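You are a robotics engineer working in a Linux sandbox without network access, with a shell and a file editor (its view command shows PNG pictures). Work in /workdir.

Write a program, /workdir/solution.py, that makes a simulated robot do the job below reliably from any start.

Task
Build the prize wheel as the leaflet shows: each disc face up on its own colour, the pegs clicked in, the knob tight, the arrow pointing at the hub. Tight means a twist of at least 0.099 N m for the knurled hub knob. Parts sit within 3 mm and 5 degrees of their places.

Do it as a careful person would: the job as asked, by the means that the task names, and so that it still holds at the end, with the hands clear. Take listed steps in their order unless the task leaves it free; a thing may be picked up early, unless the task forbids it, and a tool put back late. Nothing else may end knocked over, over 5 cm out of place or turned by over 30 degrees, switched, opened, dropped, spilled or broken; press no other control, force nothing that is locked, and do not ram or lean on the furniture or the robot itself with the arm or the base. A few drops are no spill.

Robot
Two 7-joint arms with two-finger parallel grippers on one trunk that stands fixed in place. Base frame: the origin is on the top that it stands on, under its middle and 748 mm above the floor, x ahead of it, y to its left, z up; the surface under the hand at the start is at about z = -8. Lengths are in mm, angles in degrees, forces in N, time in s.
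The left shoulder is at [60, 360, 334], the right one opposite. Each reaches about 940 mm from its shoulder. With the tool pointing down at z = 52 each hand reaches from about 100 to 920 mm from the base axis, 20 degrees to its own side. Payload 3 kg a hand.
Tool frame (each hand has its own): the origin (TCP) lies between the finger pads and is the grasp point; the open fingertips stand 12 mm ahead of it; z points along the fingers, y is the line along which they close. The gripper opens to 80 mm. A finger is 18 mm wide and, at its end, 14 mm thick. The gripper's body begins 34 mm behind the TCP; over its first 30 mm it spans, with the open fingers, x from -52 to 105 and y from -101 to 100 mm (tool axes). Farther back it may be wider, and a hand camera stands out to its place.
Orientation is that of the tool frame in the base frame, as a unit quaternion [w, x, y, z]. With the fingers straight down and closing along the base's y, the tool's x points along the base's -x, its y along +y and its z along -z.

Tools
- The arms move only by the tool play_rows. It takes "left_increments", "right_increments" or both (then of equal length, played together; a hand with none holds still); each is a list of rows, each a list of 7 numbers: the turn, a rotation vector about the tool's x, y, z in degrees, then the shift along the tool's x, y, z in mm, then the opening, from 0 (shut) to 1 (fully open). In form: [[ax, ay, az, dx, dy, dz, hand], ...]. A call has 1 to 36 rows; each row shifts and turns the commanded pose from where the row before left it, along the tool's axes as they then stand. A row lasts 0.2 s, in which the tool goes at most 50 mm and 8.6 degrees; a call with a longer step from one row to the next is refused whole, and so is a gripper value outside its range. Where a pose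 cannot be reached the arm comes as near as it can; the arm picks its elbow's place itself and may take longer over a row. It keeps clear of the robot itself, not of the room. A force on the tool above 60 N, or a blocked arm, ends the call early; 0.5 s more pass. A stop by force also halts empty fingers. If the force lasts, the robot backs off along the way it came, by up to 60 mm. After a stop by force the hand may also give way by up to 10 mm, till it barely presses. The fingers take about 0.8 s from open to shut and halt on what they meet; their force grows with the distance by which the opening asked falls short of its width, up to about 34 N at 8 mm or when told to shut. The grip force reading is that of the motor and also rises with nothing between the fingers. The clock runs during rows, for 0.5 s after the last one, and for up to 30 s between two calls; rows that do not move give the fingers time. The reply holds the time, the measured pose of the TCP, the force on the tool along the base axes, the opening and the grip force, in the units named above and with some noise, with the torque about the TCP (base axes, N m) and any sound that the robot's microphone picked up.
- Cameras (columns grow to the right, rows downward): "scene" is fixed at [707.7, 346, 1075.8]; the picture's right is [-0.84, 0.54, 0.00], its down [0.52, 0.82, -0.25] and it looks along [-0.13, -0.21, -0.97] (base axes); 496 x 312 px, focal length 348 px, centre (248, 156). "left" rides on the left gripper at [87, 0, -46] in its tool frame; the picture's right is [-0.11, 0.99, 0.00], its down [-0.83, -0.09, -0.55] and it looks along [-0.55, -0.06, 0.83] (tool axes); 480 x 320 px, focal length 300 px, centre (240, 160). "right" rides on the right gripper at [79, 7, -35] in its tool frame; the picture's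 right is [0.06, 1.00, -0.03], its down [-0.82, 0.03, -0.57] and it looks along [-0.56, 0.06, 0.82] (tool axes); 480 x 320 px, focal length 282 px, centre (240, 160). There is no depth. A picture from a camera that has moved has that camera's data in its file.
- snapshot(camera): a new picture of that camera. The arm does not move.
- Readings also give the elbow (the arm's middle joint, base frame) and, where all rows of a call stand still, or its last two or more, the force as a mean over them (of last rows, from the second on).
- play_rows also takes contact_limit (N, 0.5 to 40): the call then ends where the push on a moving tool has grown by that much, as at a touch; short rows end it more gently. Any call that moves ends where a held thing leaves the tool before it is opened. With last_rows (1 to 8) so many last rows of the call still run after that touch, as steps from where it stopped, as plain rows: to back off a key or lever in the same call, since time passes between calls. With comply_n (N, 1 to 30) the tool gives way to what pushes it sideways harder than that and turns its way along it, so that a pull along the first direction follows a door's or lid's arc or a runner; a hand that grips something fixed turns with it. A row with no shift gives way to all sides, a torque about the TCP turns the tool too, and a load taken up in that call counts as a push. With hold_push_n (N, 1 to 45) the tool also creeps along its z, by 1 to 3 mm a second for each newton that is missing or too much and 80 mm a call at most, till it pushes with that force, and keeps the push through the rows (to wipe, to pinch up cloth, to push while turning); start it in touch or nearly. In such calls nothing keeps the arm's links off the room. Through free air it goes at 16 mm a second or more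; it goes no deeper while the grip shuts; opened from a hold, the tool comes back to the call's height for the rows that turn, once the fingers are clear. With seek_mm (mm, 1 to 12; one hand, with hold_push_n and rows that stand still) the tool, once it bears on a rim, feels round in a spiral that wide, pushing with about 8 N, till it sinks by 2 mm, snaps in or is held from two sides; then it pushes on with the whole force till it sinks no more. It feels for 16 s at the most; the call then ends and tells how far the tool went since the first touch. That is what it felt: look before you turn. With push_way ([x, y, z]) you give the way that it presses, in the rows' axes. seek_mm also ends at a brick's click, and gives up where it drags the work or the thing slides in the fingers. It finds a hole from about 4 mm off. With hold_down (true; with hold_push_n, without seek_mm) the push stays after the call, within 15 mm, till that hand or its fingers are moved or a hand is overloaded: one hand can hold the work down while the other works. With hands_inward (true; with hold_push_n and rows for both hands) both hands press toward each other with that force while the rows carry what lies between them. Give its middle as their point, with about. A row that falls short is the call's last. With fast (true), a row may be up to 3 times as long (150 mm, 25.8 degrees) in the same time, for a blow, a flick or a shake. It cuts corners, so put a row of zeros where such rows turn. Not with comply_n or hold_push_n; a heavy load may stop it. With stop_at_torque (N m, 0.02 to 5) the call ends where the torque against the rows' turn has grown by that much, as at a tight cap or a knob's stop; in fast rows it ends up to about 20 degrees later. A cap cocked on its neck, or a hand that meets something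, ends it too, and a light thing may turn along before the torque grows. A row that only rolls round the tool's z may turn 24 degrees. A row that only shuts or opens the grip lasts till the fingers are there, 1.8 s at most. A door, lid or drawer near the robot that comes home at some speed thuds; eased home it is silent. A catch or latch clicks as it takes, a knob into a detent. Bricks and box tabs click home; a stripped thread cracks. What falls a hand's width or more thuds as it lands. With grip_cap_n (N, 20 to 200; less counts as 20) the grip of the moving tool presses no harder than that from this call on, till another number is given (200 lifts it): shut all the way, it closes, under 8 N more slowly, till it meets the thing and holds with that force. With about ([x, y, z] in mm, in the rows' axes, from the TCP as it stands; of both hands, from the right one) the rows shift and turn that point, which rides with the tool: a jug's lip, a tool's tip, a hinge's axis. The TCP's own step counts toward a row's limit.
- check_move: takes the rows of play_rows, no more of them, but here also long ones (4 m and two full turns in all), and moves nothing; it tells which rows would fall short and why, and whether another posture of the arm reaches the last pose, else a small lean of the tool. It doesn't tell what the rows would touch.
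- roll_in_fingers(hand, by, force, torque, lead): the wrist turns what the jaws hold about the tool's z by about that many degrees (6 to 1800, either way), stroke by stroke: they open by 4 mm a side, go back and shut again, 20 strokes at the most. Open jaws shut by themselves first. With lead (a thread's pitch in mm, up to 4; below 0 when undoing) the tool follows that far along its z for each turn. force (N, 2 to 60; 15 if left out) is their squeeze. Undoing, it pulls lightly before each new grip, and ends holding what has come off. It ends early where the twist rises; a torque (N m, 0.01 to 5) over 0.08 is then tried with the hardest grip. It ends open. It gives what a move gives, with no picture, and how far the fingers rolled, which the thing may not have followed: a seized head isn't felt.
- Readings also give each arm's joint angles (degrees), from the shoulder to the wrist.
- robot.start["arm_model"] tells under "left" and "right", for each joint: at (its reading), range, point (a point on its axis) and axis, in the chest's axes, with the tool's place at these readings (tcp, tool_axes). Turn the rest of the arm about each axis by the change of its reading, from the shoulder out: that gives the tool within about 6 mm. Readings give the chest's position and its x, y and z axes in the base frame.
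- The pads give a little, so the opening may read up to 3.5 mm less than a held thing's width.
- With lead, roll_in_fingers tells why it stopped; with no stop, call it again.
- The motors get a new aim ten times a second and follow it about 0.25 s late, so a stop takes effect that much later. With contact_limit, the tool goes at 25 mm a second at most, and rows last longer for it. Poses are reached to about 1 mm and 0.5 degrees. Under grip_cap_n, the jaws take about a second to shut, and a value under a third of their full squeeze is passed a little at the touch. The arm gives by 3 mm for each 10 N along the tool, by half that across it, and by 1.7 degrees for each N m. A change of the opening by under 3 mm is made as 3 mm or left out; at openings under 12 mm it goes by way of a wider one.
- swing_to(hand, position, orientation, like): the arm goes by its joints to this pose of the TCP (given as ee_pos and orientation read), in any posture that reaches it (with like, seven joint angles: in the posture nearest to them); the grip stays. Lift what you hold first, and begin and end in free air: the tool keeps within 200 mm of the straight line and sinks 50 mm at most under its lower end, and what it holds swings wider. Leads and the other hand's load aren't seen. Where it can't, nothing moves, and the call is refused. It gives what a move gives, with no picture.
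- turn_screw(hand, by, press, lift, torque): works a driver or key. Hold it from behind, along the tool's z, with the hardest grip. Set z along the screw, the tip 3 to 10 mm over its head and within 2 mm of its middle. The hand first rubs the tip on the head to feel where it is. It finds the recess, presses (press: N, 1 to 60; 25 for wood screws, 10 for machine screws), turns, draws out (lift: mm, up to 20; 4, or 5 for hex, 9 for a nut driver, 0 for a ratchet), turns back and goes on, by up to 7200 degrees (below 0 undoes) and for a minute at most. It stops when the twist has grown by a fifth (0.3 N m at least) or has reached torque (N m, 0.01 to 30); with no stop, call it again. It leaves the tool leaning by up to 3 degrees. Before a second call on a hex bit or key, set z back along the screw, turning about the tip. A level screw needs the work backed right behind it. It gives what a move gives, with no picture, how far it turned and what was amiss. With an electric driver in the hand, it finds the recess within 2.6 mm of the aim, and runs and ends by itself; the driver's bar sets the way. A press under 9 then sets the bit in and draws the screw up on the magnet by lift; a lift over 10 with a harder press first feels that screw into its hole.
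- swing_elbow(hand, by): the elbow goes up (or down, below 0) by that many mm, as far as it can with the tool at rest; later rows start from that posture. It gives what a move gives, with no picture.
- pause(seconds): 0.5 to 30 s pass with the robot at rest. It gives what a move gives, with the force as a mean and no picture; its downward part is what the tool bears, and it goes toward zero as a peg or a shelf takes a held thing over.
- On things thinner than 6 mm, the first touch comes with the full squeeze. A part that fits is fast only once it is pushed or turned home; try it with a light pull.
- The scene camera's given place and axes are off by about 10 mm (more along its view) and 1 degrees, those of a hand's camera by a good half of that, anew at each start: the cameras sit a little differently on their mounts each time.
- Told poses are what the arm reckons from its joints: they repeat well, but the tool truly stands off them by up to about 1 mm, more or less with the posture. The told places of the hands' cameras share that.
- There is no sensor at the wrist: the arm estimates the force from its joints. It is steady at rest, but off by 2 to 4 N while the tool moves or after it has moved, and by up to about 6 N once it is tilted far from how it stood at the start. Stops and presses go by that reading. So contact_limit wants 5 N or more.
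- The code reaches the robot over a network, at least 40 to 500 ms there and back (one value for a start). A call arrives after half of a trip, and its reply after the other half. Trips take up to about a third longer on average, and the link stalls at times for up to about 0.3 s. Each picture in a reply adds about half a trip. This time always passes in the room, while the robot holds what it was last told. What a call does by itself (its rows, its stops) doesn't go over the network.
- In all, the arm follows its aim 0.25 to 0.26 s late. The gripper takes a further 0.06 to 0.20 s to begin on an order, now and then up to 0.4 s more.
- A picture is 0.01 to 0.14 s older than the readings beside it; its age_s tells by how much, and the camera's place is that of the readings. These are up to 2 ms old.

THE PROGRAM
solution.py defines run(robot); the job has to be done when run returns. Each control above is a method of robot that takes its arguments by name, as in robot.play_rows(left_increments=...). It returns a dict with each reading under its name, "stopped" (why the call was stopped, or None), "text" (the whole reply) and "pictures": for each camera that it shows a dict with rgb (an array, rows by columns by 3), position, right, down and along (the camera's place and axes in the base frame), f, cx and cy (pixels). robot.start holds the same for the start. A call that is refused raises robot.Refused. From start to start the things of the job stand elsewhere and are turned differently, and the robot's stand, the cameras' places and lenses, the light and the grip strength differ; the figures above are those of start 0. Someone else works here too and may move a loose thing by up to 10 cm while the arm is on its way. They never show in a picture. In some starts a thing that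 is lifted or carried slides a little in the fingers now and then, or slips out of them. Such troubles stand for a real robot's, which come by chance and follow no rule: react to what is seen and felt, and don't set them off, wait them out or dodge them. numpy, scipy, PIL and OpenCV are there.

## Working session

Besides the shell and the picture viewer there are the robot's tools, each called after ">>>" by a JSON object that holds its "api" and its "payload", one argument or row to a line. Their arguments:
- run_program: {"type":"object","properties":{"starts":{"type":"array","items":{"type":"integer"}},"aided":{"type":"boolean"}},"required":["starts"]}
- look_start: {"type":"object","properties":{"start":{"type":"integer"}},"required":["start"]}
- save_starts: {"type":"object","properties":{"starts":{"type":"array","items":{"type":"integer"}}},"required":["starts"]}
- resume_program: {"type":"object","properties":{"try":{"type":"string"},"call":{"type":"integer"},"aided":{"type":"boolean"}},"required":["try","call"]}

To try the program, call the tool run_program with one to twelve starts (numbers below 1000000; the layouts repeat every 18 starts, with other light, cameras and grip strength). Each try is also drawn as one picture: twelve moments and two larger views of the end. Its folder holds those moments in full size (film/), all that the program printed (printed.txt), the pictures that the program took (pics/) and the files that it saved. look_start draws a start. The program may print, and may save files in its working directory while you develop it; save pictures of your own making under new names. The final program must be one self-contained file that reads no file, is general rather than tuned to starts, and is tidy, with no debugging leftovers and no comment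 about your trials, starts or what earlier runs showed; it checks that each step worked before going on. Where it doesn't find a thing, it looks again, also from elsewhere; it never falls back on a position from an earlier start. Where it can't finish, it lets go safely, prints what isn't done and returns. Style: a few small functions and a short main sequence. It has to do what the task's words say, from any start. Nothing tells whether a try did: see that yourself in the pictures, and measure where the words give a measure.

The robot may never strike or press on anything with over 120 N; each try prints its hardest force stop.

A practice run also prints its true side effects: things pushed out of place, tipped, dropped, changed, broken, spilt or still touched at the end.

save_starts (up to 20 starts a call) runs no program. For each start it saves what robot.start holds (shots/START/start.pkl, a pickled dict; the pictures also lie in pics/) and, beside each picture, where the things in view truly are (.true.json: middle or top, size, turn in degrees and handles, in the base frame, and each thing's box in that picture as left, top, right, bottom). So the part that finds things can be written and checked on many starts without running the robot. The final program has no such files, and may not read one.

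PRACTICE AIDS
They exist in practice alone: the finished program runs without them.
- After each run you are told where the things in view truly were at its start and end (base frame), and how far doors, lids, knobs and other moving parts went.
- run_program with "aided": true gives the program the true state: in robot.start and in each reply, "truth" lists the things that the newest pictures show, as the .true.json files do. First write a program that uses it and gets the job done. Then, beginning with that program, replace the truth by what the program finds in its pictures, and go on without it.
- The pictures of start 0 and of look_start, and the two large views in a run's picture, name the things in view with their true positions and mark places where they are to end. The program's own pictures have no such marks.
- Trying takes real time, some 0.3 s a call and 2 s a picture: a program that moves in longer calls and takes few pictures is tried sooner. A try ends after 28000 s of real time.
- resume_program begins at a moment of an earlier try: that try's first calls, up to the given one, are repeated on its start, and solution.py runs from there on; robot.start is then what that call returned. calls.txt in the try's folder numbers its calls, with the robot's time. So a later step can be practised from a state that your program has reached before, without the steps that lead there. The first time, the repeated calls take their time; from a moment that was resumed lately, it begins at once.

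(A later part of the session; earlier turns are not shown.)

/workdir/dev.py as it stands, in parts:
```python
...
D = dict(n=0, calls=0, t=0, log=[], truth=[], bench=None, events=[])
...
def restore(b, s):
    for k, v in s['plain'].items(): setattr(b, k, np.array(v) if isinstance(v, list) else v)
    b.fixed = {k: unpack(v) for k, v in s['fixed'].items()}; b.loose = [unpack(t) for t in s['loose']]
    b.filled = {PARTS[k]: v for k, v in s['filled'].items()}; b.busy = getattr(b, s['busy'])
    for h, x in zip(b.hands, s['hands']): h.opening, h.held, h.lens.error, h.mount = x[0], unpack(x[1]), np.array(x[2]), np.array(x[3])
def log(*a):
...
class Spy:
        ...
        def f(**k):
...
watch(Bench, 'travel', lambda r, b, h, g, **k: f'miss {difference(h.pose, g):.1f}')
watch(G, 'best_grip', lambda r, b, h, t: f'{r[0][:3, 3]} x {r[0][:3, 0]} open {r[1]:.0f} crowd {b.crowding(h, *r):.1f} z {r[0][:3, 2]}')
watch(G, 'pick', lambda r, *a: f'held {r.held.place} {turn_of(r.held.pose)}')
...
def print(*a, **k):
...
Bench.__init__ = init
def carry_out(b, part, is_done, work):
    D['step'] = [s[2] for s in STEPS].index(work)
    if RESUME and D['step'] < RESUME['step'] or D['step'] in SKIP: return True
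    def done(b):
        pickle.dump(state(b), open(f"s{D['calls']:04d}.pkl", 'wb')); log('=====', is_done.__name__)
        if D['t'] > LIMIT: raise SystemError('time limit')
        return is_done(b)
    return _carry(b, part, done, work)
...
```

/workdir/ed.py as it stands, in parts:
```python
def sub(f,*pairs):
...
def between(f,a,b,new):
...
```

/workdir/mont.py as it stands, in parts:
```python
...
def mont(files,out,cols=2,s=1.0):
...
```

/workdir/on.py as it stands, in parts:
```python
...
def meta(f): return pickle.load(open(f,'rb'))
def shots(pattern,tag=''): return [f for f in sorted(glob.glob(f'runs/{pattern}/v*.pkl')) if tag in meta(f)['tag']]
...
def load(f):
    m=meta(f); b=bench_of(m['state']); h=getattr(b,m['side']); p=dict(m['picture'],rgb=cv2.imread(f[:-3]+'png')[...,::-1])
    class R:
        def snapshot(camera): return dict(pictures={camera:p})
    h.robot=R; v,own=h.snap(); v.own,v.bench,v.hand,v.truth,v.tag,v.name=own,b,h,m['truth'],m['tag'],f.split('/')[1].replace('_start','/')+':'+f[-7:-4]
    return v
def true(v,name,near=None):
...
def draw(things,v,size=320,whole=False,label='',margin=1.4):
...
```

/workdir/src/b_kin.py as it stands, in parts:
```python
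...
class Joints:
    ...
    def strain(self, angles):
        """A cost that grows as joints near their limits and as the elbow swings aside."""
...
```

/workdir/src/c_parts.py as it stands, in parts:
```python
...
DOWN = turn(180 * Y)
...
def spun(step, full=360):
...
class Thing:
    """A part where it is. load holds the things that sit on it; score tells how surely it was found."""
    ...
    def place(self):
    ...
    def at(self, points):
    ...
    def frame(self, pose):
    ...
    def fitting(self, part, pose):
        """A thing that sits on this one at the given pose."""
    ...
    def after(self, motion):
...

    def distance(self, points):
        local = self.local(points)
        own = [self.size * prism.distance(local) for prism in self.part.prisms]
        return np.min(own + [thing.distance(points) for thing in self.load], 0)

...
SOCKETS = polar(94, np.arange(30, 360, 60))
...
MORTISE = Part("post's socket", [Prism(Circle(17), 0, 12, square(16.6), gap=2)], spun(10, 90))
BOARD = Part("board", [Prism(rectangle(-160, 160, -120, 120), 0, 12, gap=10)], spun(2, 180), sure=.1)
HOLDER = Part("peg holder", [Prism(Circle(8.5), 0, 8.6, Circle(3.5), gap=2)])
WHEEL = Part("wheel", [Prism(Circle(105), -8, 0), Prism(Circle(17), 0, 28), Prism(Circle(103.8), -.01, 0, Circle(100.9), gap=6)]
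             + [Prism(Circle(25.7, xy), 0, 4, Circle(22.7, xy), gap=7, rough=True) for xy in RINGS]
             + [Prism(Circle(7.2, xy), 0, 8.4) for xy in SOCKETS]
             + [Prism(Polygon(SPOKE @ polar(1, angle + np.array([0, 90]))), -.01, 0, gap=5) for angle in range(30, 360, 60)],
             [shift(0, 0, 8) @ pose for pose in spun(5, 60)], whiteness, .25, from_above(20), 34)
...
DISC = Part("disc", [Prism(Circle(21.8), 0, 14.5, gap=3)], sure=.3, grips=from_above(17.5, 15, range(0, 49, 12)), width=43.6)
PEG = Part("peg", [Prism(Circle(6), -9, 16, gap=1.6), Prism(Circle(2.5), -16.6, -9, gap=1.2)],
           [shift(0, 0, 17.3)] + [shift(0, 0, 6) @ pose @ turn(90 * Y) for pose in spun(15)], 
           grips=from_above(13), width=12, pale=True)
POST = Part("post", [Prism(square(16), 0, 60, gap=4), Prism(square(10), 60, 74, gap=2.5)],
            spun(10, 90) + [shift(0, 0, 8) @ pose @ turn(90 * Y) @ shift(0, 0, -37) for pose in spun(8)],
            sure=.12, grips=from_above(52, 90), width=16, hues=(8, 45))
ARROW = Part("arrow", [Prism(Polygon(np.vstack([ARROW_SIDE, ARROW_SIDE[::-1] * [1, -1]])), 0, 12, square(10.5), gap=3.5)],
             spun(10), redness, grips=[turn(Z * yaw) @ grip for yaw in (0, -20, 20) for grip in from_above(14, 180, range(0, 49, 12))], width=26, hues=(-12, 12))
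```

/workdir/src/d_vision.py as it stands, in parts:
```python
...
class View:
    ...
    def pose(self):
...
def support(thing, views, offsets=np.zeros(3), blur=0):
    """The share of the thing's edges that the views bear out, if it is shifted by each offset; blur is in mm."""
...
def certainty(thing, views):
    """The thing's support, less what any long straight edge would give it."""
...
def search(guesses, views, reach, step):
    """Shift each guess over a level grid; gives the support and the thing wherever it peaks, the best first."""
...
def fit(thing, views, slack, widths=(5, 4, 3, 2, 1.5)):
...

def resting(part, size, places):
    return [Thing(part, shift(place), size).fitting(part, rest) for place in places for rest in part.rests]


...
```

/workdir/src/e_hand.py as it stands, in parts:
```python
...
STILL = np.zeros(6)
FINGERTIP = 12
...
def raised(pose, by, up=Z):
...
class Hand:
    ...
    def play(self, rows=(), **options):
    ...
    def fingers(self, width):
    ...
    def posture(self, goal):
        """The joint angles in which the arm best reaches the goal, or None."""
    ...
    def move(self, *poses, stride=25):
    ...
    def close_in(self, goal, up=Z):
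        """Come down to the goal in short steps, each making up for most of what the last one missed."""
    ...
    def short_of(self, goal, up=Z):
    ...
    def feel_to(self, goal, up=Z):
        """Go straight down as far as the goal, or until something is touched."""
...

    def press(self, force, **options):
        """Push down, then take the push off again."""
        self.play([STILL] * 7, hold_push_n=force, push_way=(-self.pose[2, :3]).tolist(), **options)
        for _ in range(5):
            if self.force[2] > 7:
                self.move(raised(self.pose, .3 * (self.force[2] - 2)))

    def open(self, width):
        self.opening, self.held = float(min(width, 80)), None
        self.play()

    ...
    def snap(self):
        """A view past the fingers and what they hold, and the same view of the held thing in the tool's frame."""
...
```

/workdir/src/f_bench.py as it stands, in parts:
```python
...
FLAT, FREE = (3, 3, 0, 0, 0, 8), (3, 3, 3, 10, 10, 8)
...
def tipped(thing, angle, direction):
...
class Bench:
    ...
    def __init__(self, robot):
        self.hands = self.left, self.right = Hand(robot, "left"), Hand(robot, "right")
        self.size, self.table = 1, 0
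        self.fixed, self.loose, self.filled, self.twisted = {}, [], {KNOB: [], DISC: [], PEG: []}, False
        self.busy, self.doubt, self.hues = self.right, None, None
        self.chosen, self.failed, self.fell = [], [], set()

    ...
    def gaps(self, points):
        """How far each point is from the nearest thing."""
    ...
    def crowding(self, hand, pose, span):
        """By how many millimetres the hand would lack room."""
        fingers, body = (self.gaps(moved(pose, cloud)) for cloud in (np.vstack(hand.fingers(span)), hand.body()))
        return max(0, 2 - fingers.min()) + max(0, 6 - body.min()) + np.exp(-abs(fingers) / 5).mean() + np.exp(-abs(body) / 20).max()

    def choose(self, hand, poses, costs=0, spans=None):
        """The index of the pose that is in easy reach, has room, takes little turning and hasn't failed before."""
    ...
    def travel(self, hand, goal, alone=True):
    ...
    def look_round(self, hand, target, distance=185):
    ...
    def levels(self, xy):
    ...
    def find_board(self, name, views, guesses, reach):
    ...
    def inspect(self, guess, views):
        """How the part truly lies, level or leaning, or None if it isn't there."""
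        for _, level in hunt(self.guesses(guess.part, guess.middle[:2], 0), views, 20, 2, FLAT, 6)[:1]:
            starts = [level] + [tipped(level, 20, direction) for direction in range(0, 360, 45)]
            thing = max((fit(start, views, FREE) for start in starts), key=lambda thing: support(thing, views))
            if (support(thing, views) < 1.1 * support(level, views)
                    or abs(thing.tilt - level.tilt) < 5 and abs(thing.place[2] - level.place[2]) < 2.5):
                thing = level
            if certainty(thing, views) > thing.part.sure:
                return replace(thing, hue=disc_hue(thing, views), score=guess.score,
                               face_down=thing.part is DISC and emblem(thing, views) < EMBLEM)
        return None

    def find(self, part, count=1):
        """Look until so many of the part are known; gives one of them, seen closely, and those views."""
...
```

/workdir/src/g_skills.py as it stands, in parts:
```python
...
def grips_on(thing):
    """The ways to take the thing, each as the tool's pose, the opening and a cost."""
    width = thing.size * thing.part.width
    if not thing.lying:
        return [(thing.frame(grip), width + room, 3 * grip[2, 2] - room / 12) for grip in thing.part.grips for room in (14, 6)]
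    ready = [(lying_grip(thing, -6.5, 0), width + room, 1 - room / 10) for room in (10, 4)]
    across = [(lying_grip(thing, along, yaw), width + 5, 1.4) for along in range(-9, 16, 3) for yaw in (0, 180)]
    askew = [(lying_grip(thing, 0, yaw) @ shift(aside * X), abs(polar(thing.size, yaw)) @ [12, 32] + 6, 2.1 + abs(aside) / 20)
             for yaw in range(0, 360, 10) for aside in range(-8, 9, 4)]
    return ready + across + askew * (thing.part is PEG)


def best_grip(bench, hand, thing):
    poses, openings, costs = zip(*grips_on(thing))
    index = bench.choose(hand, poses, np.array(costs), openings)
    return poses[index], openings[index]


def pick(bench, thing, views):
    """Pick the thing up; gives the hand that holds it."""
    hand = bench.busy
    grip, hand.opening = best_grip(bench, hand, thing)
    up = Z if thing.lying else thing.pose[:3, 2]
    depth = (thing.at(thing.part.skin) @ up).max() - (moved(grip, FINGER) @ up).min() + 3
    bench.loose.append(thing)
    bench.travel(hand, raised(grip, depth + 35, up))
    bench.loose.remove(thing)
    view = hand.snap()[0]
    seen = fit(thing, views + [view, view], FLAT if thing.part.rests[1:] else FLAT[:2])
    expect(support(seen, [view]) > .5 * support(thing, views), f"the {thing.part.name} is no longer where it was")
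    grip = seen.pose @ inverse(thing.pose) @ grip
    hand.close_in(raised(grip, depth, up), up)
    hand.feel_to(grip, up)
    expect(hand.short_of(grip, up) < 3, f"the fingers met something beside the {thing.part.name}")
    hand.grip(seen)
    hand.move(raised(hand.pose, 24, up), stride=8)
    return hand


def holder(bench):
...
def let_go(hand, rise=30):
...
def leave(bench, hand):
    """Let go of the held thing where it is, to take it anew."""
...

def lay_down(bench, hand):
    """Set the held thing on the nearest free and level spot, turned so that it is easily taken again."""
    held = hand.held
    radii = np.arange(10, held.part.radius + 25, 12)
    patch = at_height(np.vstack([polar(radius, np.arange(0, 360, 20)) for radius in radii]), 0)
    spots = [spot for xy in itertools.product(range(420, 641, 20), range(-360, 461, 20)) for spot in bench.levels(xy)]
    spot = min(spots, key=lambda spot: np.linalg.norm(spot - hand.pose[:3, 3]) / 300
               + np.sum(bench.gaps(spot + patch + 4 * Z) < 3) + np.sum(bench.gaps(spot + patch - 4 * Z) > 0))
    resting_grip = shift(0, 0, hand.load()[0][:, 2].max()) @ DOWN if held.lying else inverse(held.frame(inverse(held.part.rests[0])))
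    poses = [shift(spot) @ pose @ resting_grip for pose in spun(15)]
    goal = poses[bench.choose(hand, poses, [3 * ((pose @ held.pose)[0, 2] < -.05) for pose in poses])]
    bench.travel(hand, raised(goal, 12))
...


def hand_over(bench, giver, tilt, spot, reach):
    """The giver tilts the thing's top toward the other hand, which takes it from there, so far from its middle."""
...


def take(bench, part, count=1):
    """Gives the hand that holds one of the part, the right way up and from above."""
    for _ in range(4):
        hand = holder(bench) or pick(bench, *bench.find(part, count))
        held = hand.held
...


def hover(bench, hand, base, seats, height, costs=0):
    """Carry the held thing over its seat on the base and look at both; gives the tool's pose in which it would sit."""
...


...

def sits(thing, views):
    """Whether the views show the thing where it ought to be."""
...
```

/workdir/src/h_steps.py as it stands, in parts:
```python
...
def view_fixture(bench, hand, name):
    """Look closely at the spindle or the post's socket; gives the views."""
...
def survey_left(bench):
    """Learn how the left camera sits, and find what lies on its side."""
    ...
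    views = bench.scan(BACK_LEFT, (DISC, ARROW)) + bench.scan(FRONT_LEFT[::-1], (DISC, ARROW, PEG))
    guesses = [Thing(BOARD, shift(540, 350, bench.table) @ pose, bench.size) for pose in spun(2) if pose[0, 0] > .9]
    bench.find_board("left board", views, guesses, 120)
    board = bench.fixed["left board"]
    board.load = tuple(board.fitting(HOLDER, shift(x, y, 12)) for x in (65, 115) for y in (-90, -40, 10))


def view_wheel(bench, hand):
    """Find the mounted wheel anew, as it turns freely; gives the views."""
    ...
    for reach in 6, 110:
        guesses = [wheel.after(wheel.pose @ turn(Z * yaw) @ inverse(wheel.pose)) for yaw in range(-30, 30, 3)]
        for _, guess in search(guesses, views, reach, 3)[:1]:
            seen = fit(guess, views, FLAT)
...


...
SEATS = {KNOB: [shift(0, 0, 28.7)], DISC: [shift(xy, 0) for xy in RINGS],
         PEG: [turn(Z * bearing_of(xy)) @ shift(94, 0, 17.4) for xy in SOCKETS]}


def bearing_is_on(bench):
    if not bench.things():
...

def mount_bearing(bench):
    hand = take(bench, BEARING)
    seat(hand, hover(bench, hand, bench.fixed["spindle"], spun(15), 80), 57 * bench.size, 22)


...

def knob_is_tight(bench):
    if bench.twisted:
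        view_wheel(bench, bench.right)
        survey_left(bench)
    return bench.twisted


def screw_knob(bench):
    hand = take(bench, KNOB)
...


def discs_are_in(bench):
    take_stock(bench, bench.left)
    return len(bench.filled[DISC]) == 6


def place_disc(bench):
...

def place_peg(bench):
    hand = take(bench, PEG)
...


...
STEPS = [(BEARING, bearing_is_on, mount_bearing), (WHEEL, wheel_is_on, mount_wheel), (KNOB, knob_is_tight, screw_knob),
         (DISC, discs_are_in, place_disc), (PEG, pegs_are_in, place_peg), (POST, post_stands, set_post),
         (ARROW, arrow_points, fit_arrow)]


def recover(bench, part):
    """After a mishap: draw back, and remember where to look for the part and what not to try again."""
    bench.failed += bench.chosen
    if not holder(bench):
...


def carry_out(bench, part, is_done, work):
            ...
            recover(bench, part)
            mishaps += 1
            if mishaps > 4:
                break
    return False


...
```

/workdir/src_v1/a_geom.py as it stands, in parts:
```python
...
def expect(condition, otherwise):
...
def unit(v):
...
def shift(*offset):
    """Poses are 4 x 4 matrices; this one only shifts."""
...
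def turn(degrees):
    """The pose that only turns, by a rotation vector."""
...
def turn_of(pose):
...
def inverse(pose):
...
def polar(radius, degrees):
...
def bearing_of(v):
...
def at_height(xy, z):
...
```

```bash
cd /workdir && sed -n '/pegs_are_in/,$p' runs/019_start18/log.txt | grep -v "TRAVEL\|PIC" | grep "HOVER\|LOWER\|press\|PICK\|feel_to\|PRINT\|let_go\|open" | sed 's/, / /g; s/  */ /g' | cut -c1-170 | head -60
```

```text
 363 735.5 BEST_GRIP [571.4 254.6 35.5] x [-1. -0. -0.] open 26 crowd 0.1 z [ 0. 0. -1.]
 369 744.3 l pick.feel_to 7 [571.3 254.3 35.5] F [-1.2 1.6 -0.8] w 26.0 q [ -3 131 4 21 9] 
 370 745.5 l grip.open 1 [571.3 254.2 35.5] F [-1.2 1.4 -0.8] w 10.8 q [ -3 131 4 21 9] 
 373 750.3 HOVER goal [481.4 -76.2 63.3] x [-0.9 -0.5 -0. ] crowd 0.2 held [ 0.1 0.5 13.3] peg [479.8 -75.2 73.3] tilt 0 ERR [-0.2 -0.2 0.3] true tilt 0 rim pe
 377 755.8 l lower.feel_to 7 [481.3 -76.5 66.6] F [-0.2 0.3 -1.4] w 10.8 q [ -1 114 1 33 73] {'stopped': 'TOUCH'}
 377 755.8 LOWER 3.3 off [-0.1 -0.3]
 378 757.8 l place_peg.press 7 [485.4 -78.3 58.0] F [-4.1 10.2 43.6] w 11.6 q [ -2 113 1 32 73] {'heard': 'snap'}
 379 758.7 l press.move 1 [484.8 -77.7 58.6] F [3.8 3.1 19.2] w 11.3 q [ -2 114 1 31 73] 
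 380 759.5 l press.move 1 [483.0 -77.3 58.9] F [2.6 1.8 9.5] w 11.3 q [ -2 114 1 31 73] 
 381 760.3 l press.move 1 [482.3 -77.1 59.3] F [1.5 1.2 5.9] w 11.2 q [ -2 114 1 32 73] 
 382 762.2 l let_go.open 1 [482.1 -77.0 59.6] F [0.4 2.1 -1.3] w 20.2 q [ -2 114 1 32 73] 
 383 763.2 l let_go.move 2 [480.8 -75.6 85.5] F [1.5 1.4 0.1] w 20.2 q [ -2 114 1 35 73] 
 391 776.3 BEST_GRIP [592.5 339.2 35.5] x [-0.7 0.7 -0. ] open 26 crowd 0.1 z [ 0. -0. -1.]
 397 785.9 l pick.feel_to 8 [592.9 338.9 35.5] F [-0.1 0.9 -0.5] w 26.2 q [ 0 129 -1 22 -42] 
 398 787.0 l grip.open 1 [592.7 339.0 35.4] F [0.0 1.0 -0.4] w 10.7 q [ 0 129 -1 22 -42] 
 401 791.8 HOVER goal [576.2 -55. 63.2] x [-1. 0. 0.] crowd 0.2 held [ 0.3 0.1 13.2] peg [575.6 -54.4 75.3] tilt 0 ERR [-0.4 -0.4 0.3] true tilt 0 rim pe
 405 797.0 l lower.feel_to 7 [576.9 -55.2 69.0] F [-0.1 2.1 0.5] w 10.9 q [ -3 100 3 40 35] {'stopped': 'TOUCH'}
 405 797.0 LOWER 5.8 off [ 0.7 -0.2]
 406 799.0 l place_peg.press 7 [579.7 -56.2 59.9] F [-8.8 13.9 44.8] w 11.6 q [-3 99 3 39 35] 
 407 799.8 l press.move 1 [578.9 -56.4 60.4] F [-3.1 5.3 21.0] w 11.3 q [-3 99 3 39 35] 
 408 800.6 l press.move 1 [578.6 -56.4 60.6] F [2.0 -0.1 10.5] w 11.2 q [ -3 100 3 38 35] 
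 409 801.6 l press.move 1 [578.5 -56.4 60.7] F [1.4 -0.2 7.1] w 11.2 q [ -3 100 3 39 35] 
 410 802.4 l press.move 1 [578.4 -56.4 60.9] F [2.9 -1.7 3.1] w 11.1 q [ -3 100 3 39 35] 
 414 807.8 l lower.feel_to 7 [575.3 -55.3 65.5] F [1.1 1.5 3.7] w 10.9 q [ -3 100 3 40 35] 
 414 807.8 LOWER 2.3 off [ 0.6 -0.3]
 415 809.9 l place_peg.press 7 [576.5 -55.6 58.8] F [-13.4 13.5 44.7] w 10.9 q [ -3 100 3 39 35] {'heard': 'snap'}
 416 810.7 l press.move 1 [576.5 -55.4 59.2] F [-2.9 4.7 20.5] w 10.9 q [ -2 100 3 39 35] 
 417 811.5 l press.move 1 [576.1 -55.5 59.5] F [0.6 1.3 10.9] w 10.9 q [ -2 100 3 39 35] 
 418 812.3 l press.move 1 [575.6 -55.9 59.7] F [2.8 -1.3 4.4] w 10.9 q [ -2 100 3 39 35] 
 419 814.2 l let_go.open 1 [575.6 -55.7 59.8] F [1.1 0.5 -0.4] w 19.9 q [ -2 100 3 39 35] 
 420 815.2 l let_go.move 2 [574.4 -55.4 87.5] F [1.1 0.4 -1.4] w 19.9 q [ -2 100 3 42 36] 
 428 827.8 BEST_GRIP [667.7 268. 18.5] x [-1. 0.1 -0. ] open 17 crowd 0.3 z [ 0. -0. -1.]
 434 836.1 l pick.feel_to 6 [667.2 268.5 18.1] F [-0.3 1.4 -0.6] w 16.9 q [ -5 110 6 29 1] 
 435 837.1 l grip.open 1 [667.3 268.5 18.1] F [-0.1 1.0 0.2] w 10.7 q [ -5 110 6 29 1] 
 438 844.6 l lay_down.feel_to 11 [640.2 359.7 17.9] F [0.4 0.5 0.7] w 10.7 q [ 4 118 -5 25 -57] {'stopped': 'TOUCH'}
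 439 846.2 l let_go.open 1 [640.2 359.7 17.9] F [0.5 0.8 0.2] w 19.7 q [ 4 118 -5 25 -56] 
 440 847.2 l let_go.move 2 [639.4 359.8 47.7] F [0.7 0.2 -1.8] w 19.7 q [ 4 120 -4 28 -57] 
 444 852.6 BEST_GRIP [630.5 375.1 18.5] x [-0.5 0.8 -0. ] open 22 crowd 0.3 z [ 0. -0. -1.]
 450 861.7 l pick.feel_to 6 [630.8 375.5 19.0] F [-0.4 1.1 -0.3] w 22.7 q [ 6 120 -9 24 -54] 
 451 862.9 l grip.open 1 [630.7 375.5 18.8] F [-0.1 1.4 -0.5] w 10.4 q [ 6 120 -9 24 -54] 
 458 876.8 r hand_over.feel_to 7 [501.0 277.7 118.4] F [1.0 -2.1 2.6] w 25.9 q [18 90 62 16 -7] 
 459 878.1 r grip.open 1 [501.2 277.7 118.7] F [1.1 -1.9 2.9] w 10.7 q [18 90 62 16 -7] 
 460 879.1 l hand_over.open 1 [500.4 300.2 107.6] F [-0.5 1.1 1.2] w 25.5 q [ 52 143 47 39 -138] 
 467 890.6 HOVER goal [416.2 -1.8 67.3] x [-1. 0.1 0. ] crowd 0.1 held [ 0.3 0.2 17.4] peg [416.4 -2.8 74.3] tilt 0 ERR [-62.6 70.2 24.3] true tilt 1 rim pe
 471 895.9 r lower.feel_to 7 [416.9 -0.5 72.0] F [0.7 -0.2 3.4] w 10.7 q [-15 135 14 24 39] {'stopped': 'TOUCH'}
 471 895.9 LOWER 4.7 off [0.7 1.3]
 472 897.9 r place_peg.press 7 [416.7 1.1 63.2] F [-8.5 -4.1 44.0] w 10.7 q [-14 135 15 22 38] {'heard': 'snap'}
 473 898.7 r press.move 1 [416.7 0.3 63.7] F [0.3 1.4 14.2] w 10.8 q [-14 135 14 22 39] 
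 474 899.5 r press.move 1 [416.9 -0.3 63.7] F [2.8 1.8 7.1] w 10.8 q [-14 135 14 23 39] 
 475 900.4 r press.move 1 [416.9 -0.6 63.8] F [5.2 1.7 4.2] w 10.8 q [-14 135 14 23 39] 
 476 901.8 r let_go.open 1 [416.8 -0.6 63.7] F [2.5 1.1 0.7] w 19.8 q [-14 135 14 23 39] 
 477 902.8 r let_go.move 2 [416.0 -2.2 93.1] F [2.1 1.1 0.8] w 19.8 q [-16 136 12 26 40] 
 486 918.1 BEST_GRIP [568.1 172. 6. ] x [ 0.2 1. -0. ] open 40 crowd 0.8 z [-0. -0. -1.]
 492 928.5 l pick.feel_to 5 [568.6 172.2 6.2] F [0.3 1.8 0.2] w 40.5 q [ 27 123 -41 26 -55] 
 493 929.7 l grip.open 1 [568.5 172.1 6.4] F [0.1 2.3 -0.1] w 10.4 q [ 27 123 -41 26 -55] 
 496 937.2 l lay_down.feel_to 11 [540.4 259.2 18.6] F [-0.6 1.2 -0.2] w 10.4 q [ 11 136 -18 17 24] {'stopped': 'TOUCH'}
 497 938.2 l let_go.open 1 [540.4 259.2 18.5] F [0.6 1.0 -0.6] w 19.5 q [ 10 136 -18 17 25] 
 498 939.2 l let_go.move 2 [540.0 260.0 48.3] F [1.0 0.5 -0.7] w 19.5 q [ 13 138 -15 20 23] 
 502 945.3 BEST_GRIP [535.3 264. 18.5] x [-1. -0. -0.] open 22 crowd 0.3 z [ 0. 0. -1.]
 508 953.7 l pick.feel_to 6 [535.0 264.2 18.0] F [-0.1 1.2 0.3] w 22.6 q [ 13 137 -23 16 29] 
```

```bash
cd /workdir && sed -n '/pegs_are_in/,$p' runs/019_start19/log.txt | grep -v "TRAVEL" | grep "HOVER\|LOWER\|press\|PICK\|feel_to\|PRINT\|let_go\|open\|hover" | sed 's/, / /g; s/  */ /g' | cut -c1-170 | head -24; ls runs/019_start19/s*.pkl | tr '\n' ' '
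```

```text
 293 603.9 BEST_GRIP [612.4 384.3 20. ] x [-1. -0.1 -0. ] open 22 crowd 0.4 z [ 0. 0. -1.]
 295 607.2 PRINT Mishap: the peg is no longer where it was
 310 637.4 BEST_GRIP [669.1 332.9 36.5] x [-0.7 0.7 -0. ] open 26 crowd 0.1 z [ 0. -0. -1.]
 316 646.3 l pick.feel_to 8 [669.7 333.0 36.9] F [-1.6 -0.7 1.1] w 25.7 q [ 12 112 -14 31 -33] 
 317 647.3 l grip.open 1 [669.6 333.1 36.8] F [-1.7 -0.6 1.1] w 10.8 q [ 12 112 -14 31 -33] 
 318 648.5 PICK held [-0. 0. 13.3] [ 68.8 166.2 0.5]
 320 652.4 PIC 94 left place_peg.hover
 320 652.4 HOVER goal [474.8 -62.2 64. ] x [-0.6 0.8 0. ] crowd 0.2 held [-3.2 -0.2 13.3] peg [477.9 -67.7 74.7] tilt 0 ERR [ -85.1 -244.7 74.7] true tilt 90 rim pe
 324 657.5 l lower.feel_to 7 [475.0 -62.1 69.5] F [-0.7 -0.9 2.9] w 10.8 q [ 19 117 -19 33 9] {'stopped': 'TOUCH'}
 324 657.5 LOWER 5.5 off [0.2 0.1]
 325 659.4 l place_peg.press 7 [477.8 -64.4 51.3] F [-5.3 3.5 37.0] w 11.5 q [ 17 116 -21 31 10] 
 326 660.2 l press.move 1 [476.5 -64.9 51.5] F [0.5 -2.1 16.0] w 11.5 q [ 17 116 -21 31 10] 
 327 660.9 l press.move 1 [475.0 -64.5 51.7] F [-0.1 -1.6 7.9] w 11.5 q [ 18 116 -21 31 10] 
 328 661.7 l press.move 1 [474.6 -64.2 51.8] F [0.2 -2.5 4.5] w 11.5 q [ 18 116 -20 31 9] 
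 332 666.7 l lower.feel_to 7 [474.1 -60.1 60.3] F [-2.0 0.7 1.9] w 11.5 q [ 18 117 -20 32 9] 
 332 666.7 LOWER -3.8 off [0.3 0.9]
 333 668.7 l place_peg.press 7 [478.9 -61.3 50.9] F [-5.4 11.9 44.7] w 11.5 q [ 17 116 -21 31 10] 
 334 669.4 l press.move 1 [477.2 -62.2 51.5] F [1.0 0.2 17.7] w 11.5 q [ 17 116 -20 31 10] 
 335 670.2 l press.move 1 [475.4 -62.0 51.6] F [0.4 -1.4 9.7] w 11.5 q [ 18 116 -20 31 10] 
 336 671.0 l press.move 1 [475.0 -61.9 51.7] F [-0.5 -0.6 6.1] w 11.5 q [ 18 116 -20 32 9] 
 340 676.0 l lower.feel_to 7 [475.6 -63.3 60.5] F [-2.2 0.5 0.4] w 11.5 q [ 18 116 -20 33 9] 
 340 676.0 LOWER -3.5 off [-0.1 0. ]
 341 678.0 l place_peg.press 7 [480.7 -64.6 50.9] F [-5.3 8.9 43.3] w 11.5 q [ 18 115 -20 32 9] 
 342 678.7 l press.move 1 [478.8 -65.1 51.5] F [-0.1 0.9 19.2] w 11.5 q [ 17 115 -20 32 9] 
runs/019_start19/s0000.pkl runs/019_start19/s0042.pkl runs/019_start19/s0046.pkl runs/019_start19/s0066.pkl runs/019_start19/s0070.pkl runs/019_start19/s0092.pkl runs/019_start19/s0117.pkl runs/019_start19/s0141.pkl runs/019_start19/s0165.pkl runs/019_start19/s0189.pkl runs/019_start19/s0213.pkl runs/019_start19/s0237.pkl runs/019_start19/s0281.pkl runs/019_start19/s0285.pkl runs/019_start19/s0296.pkl runs/019_start19/s0377.pkl runs/019_start19/s0439.pkl runs/019_start19/s0502.pkl 
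```

```bash
cd /workdir && cp -r src src_v2 && sed -n 290,300p runs/019_start19/calls.txt | cut -c1-150; cat > t30.py <<'E'
from on import *
fs=shots('019_start24','arrow')+shots('019_start18','arrow')
print([(f[5:],meta(f)['tag']) for f in fs][:24])
E
./py t30.py
```

```text
290 600.5 s play_rows
291 600.6 s snapshot
292 603.9 s play_rows
293 604.0 s snapshot
294 607.2 s play_rows
295 607.2 s snapshot
296 608.3 s play_rows
297 611.2 s play_rows
298 611.2 s snapshot
299 613.6 s play_rows
300 613.6 s snapshot
[('019_start24/v168.pkl', 'arrow_points.look_round.look'), ('019_start24/v169.pkl', 'arrow_points.look_round.look'), ('019_start24/v170.pkl', 'fit_arrow.take.find.look_round.look'), ('019_start24/v171.pkl', 'fit_arrow.take.find.look_round.look'), ('019_start24/v172.pkl', 'fit_arrow.take.pick'), ('019_start24/v173.pkl', 'fit_arrow.hover'), ('019_start24/v174.pkl', 'arrow_points.look_round.look'), ('019_start24/v175.pkl', 'arrow_points.look_round.look'), ('019_start24/v176.pkl', 'fit_arrow.hover'), ('019_start24/v177.pkl', 'arrow_points.look_round.look'), ('019_start24/v178.pkl', 'arrow_points.look_round.look'), ('019_start24/v179.pkl', 'fit_arrow.take.find.scan.look'), ('019_start24/v180.pkl', 'fit_arrow.take.find.scan.look'), ('019_start24/v181.pkl', 'fit_arrow.take.find.scan.look'), ('019_start24/v182.pkl', 'fit_arrow.take.find.scan.look'), ('019_start24/v183.pkl', 'fit_arrow.take.find.scan.look'), ('019_start24/v184.pkl', 'fit_arrow.take.find.scan.look'), ('019_start24/v185.pkl', 'fit_arrow.take.find.scan.look'), ('019_start24/v186.pkl', 'fit_arrow.take.find.scan.look'), ('019_start24/v187.pkl', 'fit_arrow.take.find.scan.look'), ('019_start24/v188.pkl', 'fit_arrow.take.find.scan.look'), ('019_start24/v189.pkl', 'fit_arrow.take.find.scan.look'), ('019_start24/v190.pkl',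 'fit_arrow.take.find.scan.look'), ('019_start24/v191.pkl', 'arrow_points.look_round.look')]
```

```bash
cd /workdir && cat > t30.py <<'E'
from on import *
ims=[]
def swivelled(t,a): return t.after(t.pose@turn(Z*a)@inverse(t.pose))
for n in 173,176:
    v=load(f'runs/019_start24/v{n}.pkl'); h=v.hand.held
    r=[fit(swivelled(h,a),[v.own],(1.5,.5,1,3,3,6)) for a in (-12,-6,0,6,12)]
    for x in r: print(n,x.place,turn_of(inverse(h.pose)@x.pose),round(support(x,[v.own]),2))
    x=max(r,key=lambda x:support(x,[v.own])); print('yaw',bearing_of((v.hand.pose@x.pose)[:2,0]),true(v,'arrow'))
    ims+=[draw([h],v.own,320,True),draw([x],v.own,320,True)]
v=load('runs/019_start24/v172.pkl'); ims.append(draw([],v,320,True)); print(true(v,'arrow'))
vs=[load(f'runs/019_start24/v{n}.pkl') for n in (177,178)]; b=vs[0].bench
a=b.fixed['post'].fitting(ARROW,shift(0,0,60)); s=fit(a,vs,(2,2,3,3,3,6)); print(s.place-a.place,bearing_of(s.pose[:2,0]),bearing_of(a.pose[:2,0]),bearing_of(b.fixed['wheel'].place-s.place),certainty(s,vs),s.tilt); print([(t['name'],t['centre'],t['yaw']) for t in vs[0].truth if t['name'][:3] in ('poi','arr','sta','whe','six')or 'stand' in t['name'] or 'arrow' in t['name']])
ims.append(draw([s],vs[0],320,True))
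cv2.imwrite('/tmp/m.png',mont(ims,2))
E
./py t30.py; cat mont.py
```

```text
173 [-0.07  0.09 13.52] [  1.7   -0.95 -15.62] 0.01
173 [ 0.4  -0.98 13.32] [-0.99  1.76 -7.88] 0.04
173 [-0.25  0.25 13.37] [-0.2   1.44 -0.57] 0.05
173 [ 0.59 -0.07 14.73] [ 0.97 -5.8   8.11] 0.36
173 [-0.22  0.22 13.89] [ 4.06 -0.5  10.03] 0.42
yaw 136.28452263341697 [{'name': 'arrow pointer', 'centre': [518.0, 29.0, 116.0], 'size': [86.0, 25.0, 11.0], 'yaw': -44.0, 'tilt': 0, 'foot_top_z': [111.0, 122.0]}]
import sys,cv2,numpy as np
def mont(files,out,cols=2,s=1.0):
    ims=[cv2.imread(f) if isinstance(f,str) else f for f in files]
    ims=[cv2.resize(i,None,fx=s,fy=s,interpolation=cv2.INTER_CUBIC) for i in ims]
    h=max(i.shape[0] for i in ims);w=max(i.shape[1] for i in ims)
    rows=(len(ims)+cols-1)//cols
    M=np.zeros((rows*h,cols*w,3),np.uint8)
    for k,i in enumerate(ims):
        M[(k//cols)*h:(k//cols)*h+i.shape[0],(k%cols)*w:(k%cols)*w+i.shape[1]]=i
        if isinstance(files[k],str):
            cv2.putText(M,files[k][-28:],((k%cols)*w+2,(k//cols)*h+12),0,0.4,(0,255,255),1)
    cv2.imwrite(out,M)
if __name__=='__main__':
    mont(sys.argv[4:],sys.argv[1],int(sys.argv[2]),float(sys.argv[3]))Traceback (most recent call last):
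  File "/workdir/t30.py", line 9, in <module>
    ims+=[draw([h],v.own,320,True),draw([x],v.own,320,True)]
          ~~~~^^^^^^^^^^^^^^^^^^^^
  File "/workdir/on.py", line 37, in draw
    for i,l in enumerate((v.name+' '+label).split('\n')):
                          ^^^^^^
AttributeError: 'View' object has no attribute 'name'
```

```bash
cd /workdir && sed -i 's/    return v$/    own.name=v.name; return v/' on.py && sed -i "s#cv2.imwrite('/tmp/m.png',mont(ims,2))#mont(ims,'/tmp/m.png',2)#" t30.py && ./py t30.py | tail -n 9 | cut -c1-400
```

```text
176 [ 0.6  -0.27 14.08] [ -2.3   -2.2  -14.34] 0.01
176 [ 0.19  0.12 14.43] [ 2.75 -0.37 -5.26] 0.01
176 [-1.65 -0.03 14.75] [-0.23  0.33  1.3 ] 0.03
176 [-0.61 -0.35 14.32] [-0.91  0.29  7.77] 0.11
176 [-1.05  0.31 14.63] [ 2.64  0.09 10.4 ] 0.4
yaw 137.09106677125865 [{'name': 'arrow pointer', 'centre': [520.0, 29.0, 117.0], 'size': [86.0, 25.0, 11.0], 'yaw': -43.0, 'tilt': 0, 'foot_top_z': [111.0, 123.0]}]
[{'name': 'arrow pointer', 'centre': [618.0, 512.0, 14.0], 'size': [86.0, 25.0, 11.0], 'yaw': -62.0, 'tilt': 0, 'foot_top_z': [9.0, 20.0]}]
[0.08 0.08 1.08] 132.33639728841396 126.6364409383065 127.35356428840744 0.36106278003220116 2.559994352214507
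[('prize wheel stand', [448.0, 126.0, 33.0], -98.0), ('six-colour prize wheel', [448.0, 126.0, 44.0], 5.0), ('pointer post', [527.0, 22.0, 50.0], 129.0), ('arrow pointer', [521.0, 29.0, 78.0], -47.0)]
```

View /tmp/m.png

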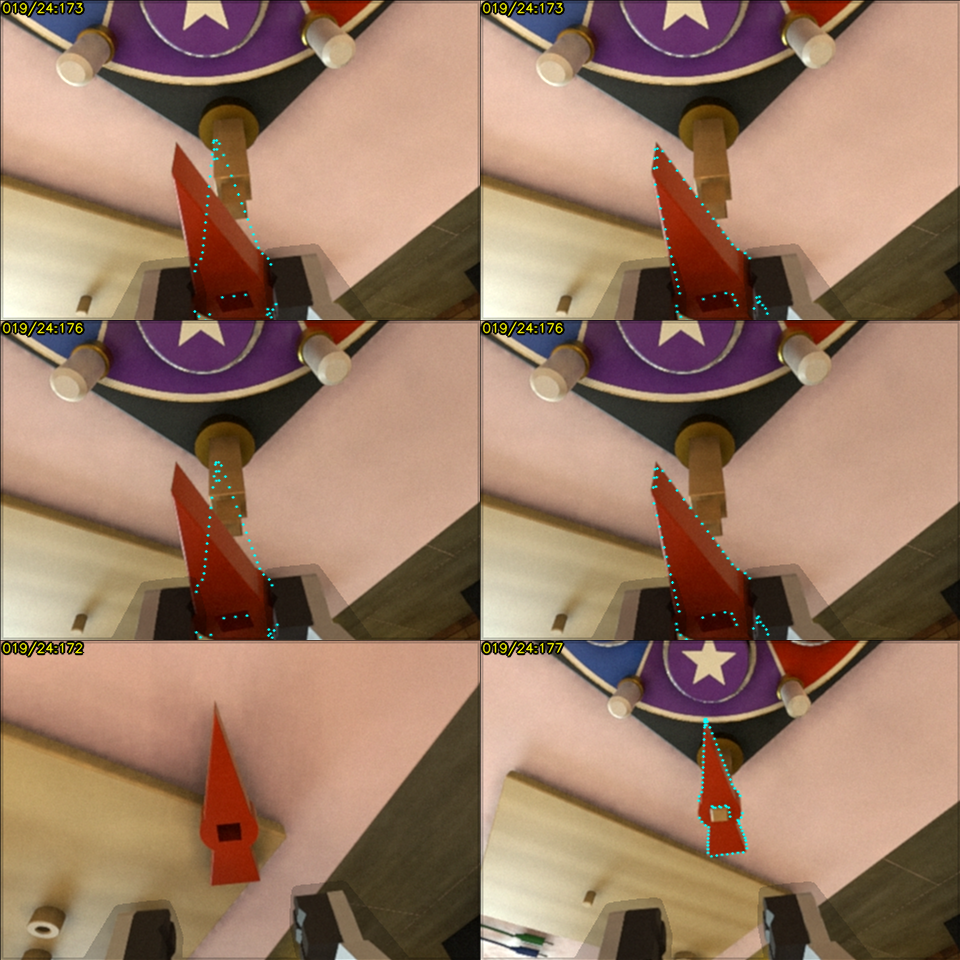

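```bash
cd /workdir && cat > e1.py <<'E'
from ed import *
sub('src/c_parts.py',
"""    def distance(self, points):
        local = self.local(points)""",
"""    def twisted(self, yaws):
        return [self.after(self.pose @ turn(Z * yaw) @ inverse(self.pose)) for yaw in yaws]

    def distance(self, points):
        local = self.local(points)""",
"for pose in spun(15)], \n","for pose in spun(15)],\n")
sub('src/d_vision.py',
"""def resting(part""",
"""def best_fit(starts, views, slack):
    return max((fit(start, views, slack) for start in starts), key=lambda thing: support(thing, views))


def resting(part""")
sub('src/f_bench.py',
"""            starts = [level] + [tipped(level, 20, direction) for direction in range(0, 360, 45)]
            thing = max((fit(start, views, FREE) for start in starts), key=lambda thing: support(thing, views))
""","""            thing = best_fit([level] + [tipped(level, 20, direction) for direction in range(0, 360, 45)], views, FREE)
""",
"self.fixed, self.loose, self.filled, self.twisted =","self.fixed, self.loose, self.filled, self.tight =")
between('src/e_hand.py','    def press(','    def open(','''    def press(self, force, way=-Z, **options):
        self.play([STILL] * 3, hold_push_n=force, push_way=(way @ self.pose[:3, :3]).tolist(), **options)

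    def ease_off(self, way=-Z):
        for _ in range(5):
            if self.force[2] > 7:
                self.move(raised(self.pose, .3 * (self.force[2] - 2), -way))

    def click(self):
        """Press harder and harder until a snap is heard; the push leans to the shoulder, as the arm gives outward."""
        way, self.heard = unit(at_height(.22 * unit((self.joints.points[1] - self.pose[:3, 3])[:2]), -1)), ""
        for force in 15, 26, 36, 45, 45:
            if "snap" not in self.heard:
                self.press(force, way)
        self.ease_off(way)
        return "snap" in self.heard

''')
between('src/g_skills.py','def best_grip(','    up = Z if','''def best_grip(bench, hand, thing, aim):
    """The best way to take the thing; with an aim, one that also lets the hand put it into that pose."""
    poses, openings, costs = zip(*grips_on(thing))
    later = [] if aim is None else [aim @ inverse(thing.pose) @ pose for pose in poses]
    strains = [min(9, hand.joints.strain(hand.posture(pose)) + bench.crowding(hand, pose, openings[0])) for pose in later]
    index = bench.choose(hand, poses, np.add(costs, strains or 0), openings)
    return poses[index], openings[index]


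def pick(bench, thing, views, aim=None):
    """Pick the thing up; gives the hand that holds it."""
    hand = bench.busy
    grip, hand.opening = best_grip(bench, hand, thing, aim)
''')
sub('src/g_skills.py',
"width + 5, 1.4)","width + 5, 2.5)","2.1 + abs(aside) / 20","3.2 + abs(aside) / 20",
"def take(bench, part, count=1):","def take(bench, part, count=1, aim=None):",
"pick(bench, *bench.find(part, count))","pick(bench, *bench.find(part, count), aim)")
sub('src/f_bench.py',"return max(0, 2 - fingers.min())","return 2 * max(0, 2 - fingers.min())")
between('src/g_skills.py','def lay_down(','def hand_over(','''def free_spot(bench, near, radius):
    """A level spot with so much room on it, and with room for the gripper above it."""
    patch = at_height(np.vstack([polar(r, np.arange(0, 360, 20)) for r in np.arange(10, radius + 25, 12)]), 0)
    room = np.vstack([patch + 4 * Z, at_height(polar(125, np.arange(0, 360, 10)), 25)])
    spots = [spot for xy in itertools.product(range(420, 641, 20), range(-360, 461, 20)) for spot in bench.levels(xy)]
    return min(spots, key=lambda spot: np.linalg.norm(spot - near) / 300
               + np.sum(bench.gaps(spot + room) < 3) + np.sum(bench.gaps(spot + patch - 4 * Z) > 0))


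def lay_down(bench, hand):
    """Set the held thing down nearby, turned so that it is easily taken again."""
    held = hand.held
    spot = free_spot(bench, hand.pose[:3, 3], held.part.radius)
    resting_grip = shift(0, 0, hand.load()[0][:, 2].max()) @ DOWN if held.lying else inverse(held.frame(inverse(held.part.rests[0])))
    poses = [shift(spot) @ pose @ resting_grip for pose in spun(15)]
    goal = poses[bench.choose(hand, poses, [-2 * (pose @ held.pose)[0, 2] for pose in poses])]
    bench.travel(hand, raised(goal, 12))
    hand.feel_to(raised(goal, -15))
    leave(bench, hand)


''')
between('src/g_skills.py','def hover(','def sits(','''def hover(bench, hand, base, seats, height):
    """Carry the held thing over its seat on the base and look at both; gives the tool's pose in which it would sit."""
    goals = [base.frame(seat) @ inverse(hand.held.pose) for seat in seats]
    index = bench.choose(hand, goals)
    bench.travel(hand, raised(goals[index], height))
    view, own = hand.snap()
    if hand.held.part is ARROW:
        hand.held = best_fit(hand.held.twisted(range(-15, 16, 5)), [own], (1, .5, 1, 0, 0, 6))
    elif hand.held.part in (DISC, POST):
        hand.held = fit(hand.held, [own], (1, 1))
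    if base.part in (WHEEL, MORTISE):
        base = fit(base, [view], (2, 2, 0, 0, 0, 2 * (base.part is WHEEL)))
        expect(support(base, [view]) > .6 * base.part.sure, f"the {base.part.name} is no longer where it was")
    return base.frame(seats[index]) @ inverse(hand.held.pose)


def lower(hand, goal, entry):
    """Come down on the goal from above its entry; gives by how much the tool stops above it."""
    hand.close_in(raised(goal, entry + 3))
    hand.feel_to(raised(goal, -6))
    return hand.short_of(goal)


def seat(hand, goal, entry, play):
    """Lower the held thing into its seat, feeling for it where it lands on the rim, and let go."""
    lower(hand, goal, entry)
    for reach in 2, 4:
        if hand.short_of(goal) > play:
            hand.press(10, seek_mm=reach)
            hand.ease_off()
    expect(abs(hand.short_of(goal)) < play, f"the {hand.held.part.name} did not go home")
    let_go(hand, 35)


''')
f='src/h_steps.py'
sub(f,"""        guesses = [wheel.after(wheel.pose @ turn(Z * yaw) @ inverse(wheel.pose)) for yaw in range(-30, 30, 3)]
        for _, guess in search(guesses, views, reach, 3)[:1]:""","""        for _, guess in search(wheel.twisted(range(-30, 30, 3)), views, reach, 3)[:1]:""",
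"""    guesses = [Thing(BOARD, shift(540, 350, bench.table) @ pose, bench.size) for pose in spun(2) if pose[0, 0] > .9]
    bench.find_board("left board", views, guesses, 120)
    board = bench.fixed["left board"]
    board.load = tuple(board.fitting(HOLDER, shift(x, y, 12)) for x in (65, 115) for y in (-90, -40, 10))
""","""    board = Thing(BOARD, shift(540, 350, bench.table), bench.size)
    board.load = tuple(board.fitting(HOLDER, shift(x, y, 12)) for x in (65, 115) for y in (-90, -40, 10))
    bench.find_board("left board", views, board.twisted(range(-24, 25, 2)), 120)
""",
"""    seat(hand, hover(bench, hand, bench.fixed["spindle"], spun(15), 80), 57 * bench.size, 22)
""","""    tip = hover(bench, hand, bench.fixed["spindle"], [shift(0, 0, 57) @ pose for pose in spun(15)], 25)
    seat(hand, raised(tip, -40), 40, 12)
""",
"""def mount_bearing(bench):
""",'''def mount_bearing(bench):
    """The bearing slides the last bit by itself, as the spindle would meet the palm."""
''',
"bench.twisted","bench.tight")
between(f,'def knob_is_tight','def screw_knob','''def knob_is_tight(bench):
    return bench.tight


''')
sub(f,'''def discs_are_in(bench):
''','''def discs_are_in(bench):
    if bench.hues is None:
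        view_wheel(bench, bench.right)
        survey_left(bench)
''')
between(f,'def place_peg','STEPS =','''def feel_for_hole(hand, goal):
    """Touch down lightly here and there until the pin sinks deeper than it does on the socket's rim."""
    rim = lower(hand, goal @ shift(5 * Y), 10)
    expect(any(lower(hand, goal @ shift(offset, 0), rim - 1) < rim - 1.6 for offset in TRIES), "the peg does not find its hole")


def press_head(hand, peg):
    """Click the peg in with the shut fingers."""
    hand.open(0)
    lower(hand, raised(hand.pose, peg.at([0, 0, 17])[2] + FINGERTIP - hand.pose[2, 3]), 8)
    clicked = hand.click()
    hand.move(raised(hand.pose, 30))
    return clicked


def place_peg(bench):
    hand = take(bench, PEG)
    wheel = bench.fixed["wheel"]
    socket = min(set(range(6)) - set(bench.filled[PEG]), key=lambda k: wheel.frame(SEATS[PEG][k])[1, 3])
    goal = hover(bench, hand, wheel, [SEATS[PEG][socket] @ pose for pose in spun(15)], 24)
    peg = hand.held.after(goal)
    feel_for_hole(hand, goal)
    clicked = hand.click()
    let_go(hand, 40)
    expect(clicked or press_head(hand, peg), "the peg did not click in")
    bench.filled[PEG].append(socket)


def post_stands(bench):
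    view_wheel(bench, bench.right)
    views = view_fixture(bench, bench.right, "mortise")
    mortise = bench.fixed["mortise"]
    mortise.pose = shift(mortise.place) @ turn(Z * bearing_of(bench.fixed["wheel"].place - mortise.place))
    post = mortise.fitting(POST, POST_SEAT)
    bench.fixed.pop("post", None)
    if sits(post, views):
        bench.fixed["post"] = post
    return "post" in bench.fixed


def set_post(bench):
    hand = take(bench, POST)
    seat(hand, hover(bench, hand, bench.fixed["mortise"], [POST_SEAT @ pose for pose in spun(90)], 45), 12, 5)
    bench.fixed["post"] = bench.fixed["mortise"].fitting(POST, POST_SEAT)


def arrow_points(bench):
    """Whether the arrow sits on the post and points at the hub; one that sits amiss is taken off again."""
    post = bench.fixed["post"]
    aim = post.fitting(ARROW, ARROW_SEAT)
    views = bench.look_round(bench.left, aim.place)
    arrow = best_fit(aim.twisted(range(-10, 11, 5)), views, (2, 2, 3, 2, 2, 6))
    if holder(bench) or certainty(arrow, views) < ARROW.sure:
        bench.fixed["post"] = fit(post, views, (1, 1))
        expect(sits(post, views) or post_stands(bench), "the post no longer stands")
        return False
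    if abs(bearing_of(arrow.local(bench.fixed["wheel"].place))) < 3.5 and abs(arrow.place[2] - aim.place[2]) < 2.8:
        bench.fixed["arrow"] = arrow
        return True
    pick(bench, arrow, views)
    return False


def fit_arrow(bench):
    post = bench.fixed["post"]
    hand = take(bench, ARROW, aim=post.frame(ARROW_SEAT))
    seat(hand, hover(bench, hand, post, [ARROW_SEAT], 40), 14, 5)


''')
sub(f,"for xy in SOCKETS]}\n","""for xy in SOCKETS]}
POST_SEAT, ARROW_SEAT = shift(0, 0, .5), shift(0, 0, 60)
TRIES = sorted(((1.4 * x + .7 * y, 1.2 * y) for x in range(-3, 4) for y in (0, 1, -1)), key=lambda xy: np.hypot(xy[0], 1.3 * xy[1]))
""",
"(PEG, pegs_are_in, place_peg), (POST, post_stands, set_post),\n         (ARROW","(PEG, pegs_are_in, place_peg), (DISC, discs_are_in, place_disc),\n         (POST, post_stands, set_post), (ARROW")
between(f,'def recover','def carry_out','''def recover(bench, part, again):
    """Draw back after a mishap, and remember what not to try again and where to look for the part."""
    bench.failed += bench.chosen
    with contextlib.suppress(Mishap):
        bench.busy.move(bench.busy.pose @ shift(-30 * Z))
        if again and holder(bench) and part is not WHEEL:
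            lay_down(bench, holder(bench))
    if not holder(bench):
        bench.doubt = bench.busy.pose[:2, 3]
        bench.fell.add(part)


''')
sub(f,"""            recover(bench, part)
            mishaps += 1
            if mishaps > 4:""","""            mishaps += 1
            recover(bench, part, mishaps % 2 == 0)
            if mishaps > 5:""")
sub('dev.py',"lambda r, b, h, t: f'{r[0][:3, 3]}","lambda r, b, h, t, a: f'{r[0][:3, 3]}",
"    D['step'] = [s[2] for s in STEPS].index(work)\n","    D['step'] = D.get('step', -1) + 1\n",
"    for k, v in s['plain'].items(): setattr(b, k,","    for k, v in s['plain'].items(): setattr(b, k.replace('twisted', 'tight'),")
E
./py e1.py; cat > ex/x1.py <<'E'
_n=[0]
def place_peg(bench):
    _n[0]+=1
    hand = take(bench, PEG)
    wheel = bench.fixed["wheel"]
    socket = min(set(range(6)) - set(bench.filled[PEG]), key=lambda k: wheel.frame(SEATS[PEG][k])[1, 3])
    goal = hover(bench, hand, wheel, [SEATS[PEG][socket] @ pose for pose in spun(15)], 24)
    peg = hand.held.after(goal)
    if _n[0]==1:
        for o in [(x,0) for x in np.arange(-3,3.1,.6)]+[(0,y) for y in np.arange(-3,3.1,.6)]:
            r=lower(hand, goal@shift(o,0), 7); log('GRID', np.round((inverse(goal)@hand.pose)[:2,3],1), round(r,1), hand.force)
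        hand.move(raised(hand.pose,20))
        goal = hover(bench, hand, wheel, [SEATS[PEG][socket] @ pose for pose in spun(15)], 24)
    feel_for_hole(hand, goal)
    clicked = hand.click() if _n[0]==2 else False
    let_go(hand, 40)
    hand.snap()
    log('CLICKED', clicked or press_head(hand, peg))
    hand.snap()
    bench.filled[PEG].append(socket)
    if _n[0]==2: raise SystemError('done')
STEPS[4]=(PEG,pegs_are_in,place_peg)
E
python3 build.py resume=runs/019_start19/s0296.pkl extra=ex/x1.py
```

```text
1530 lines
```

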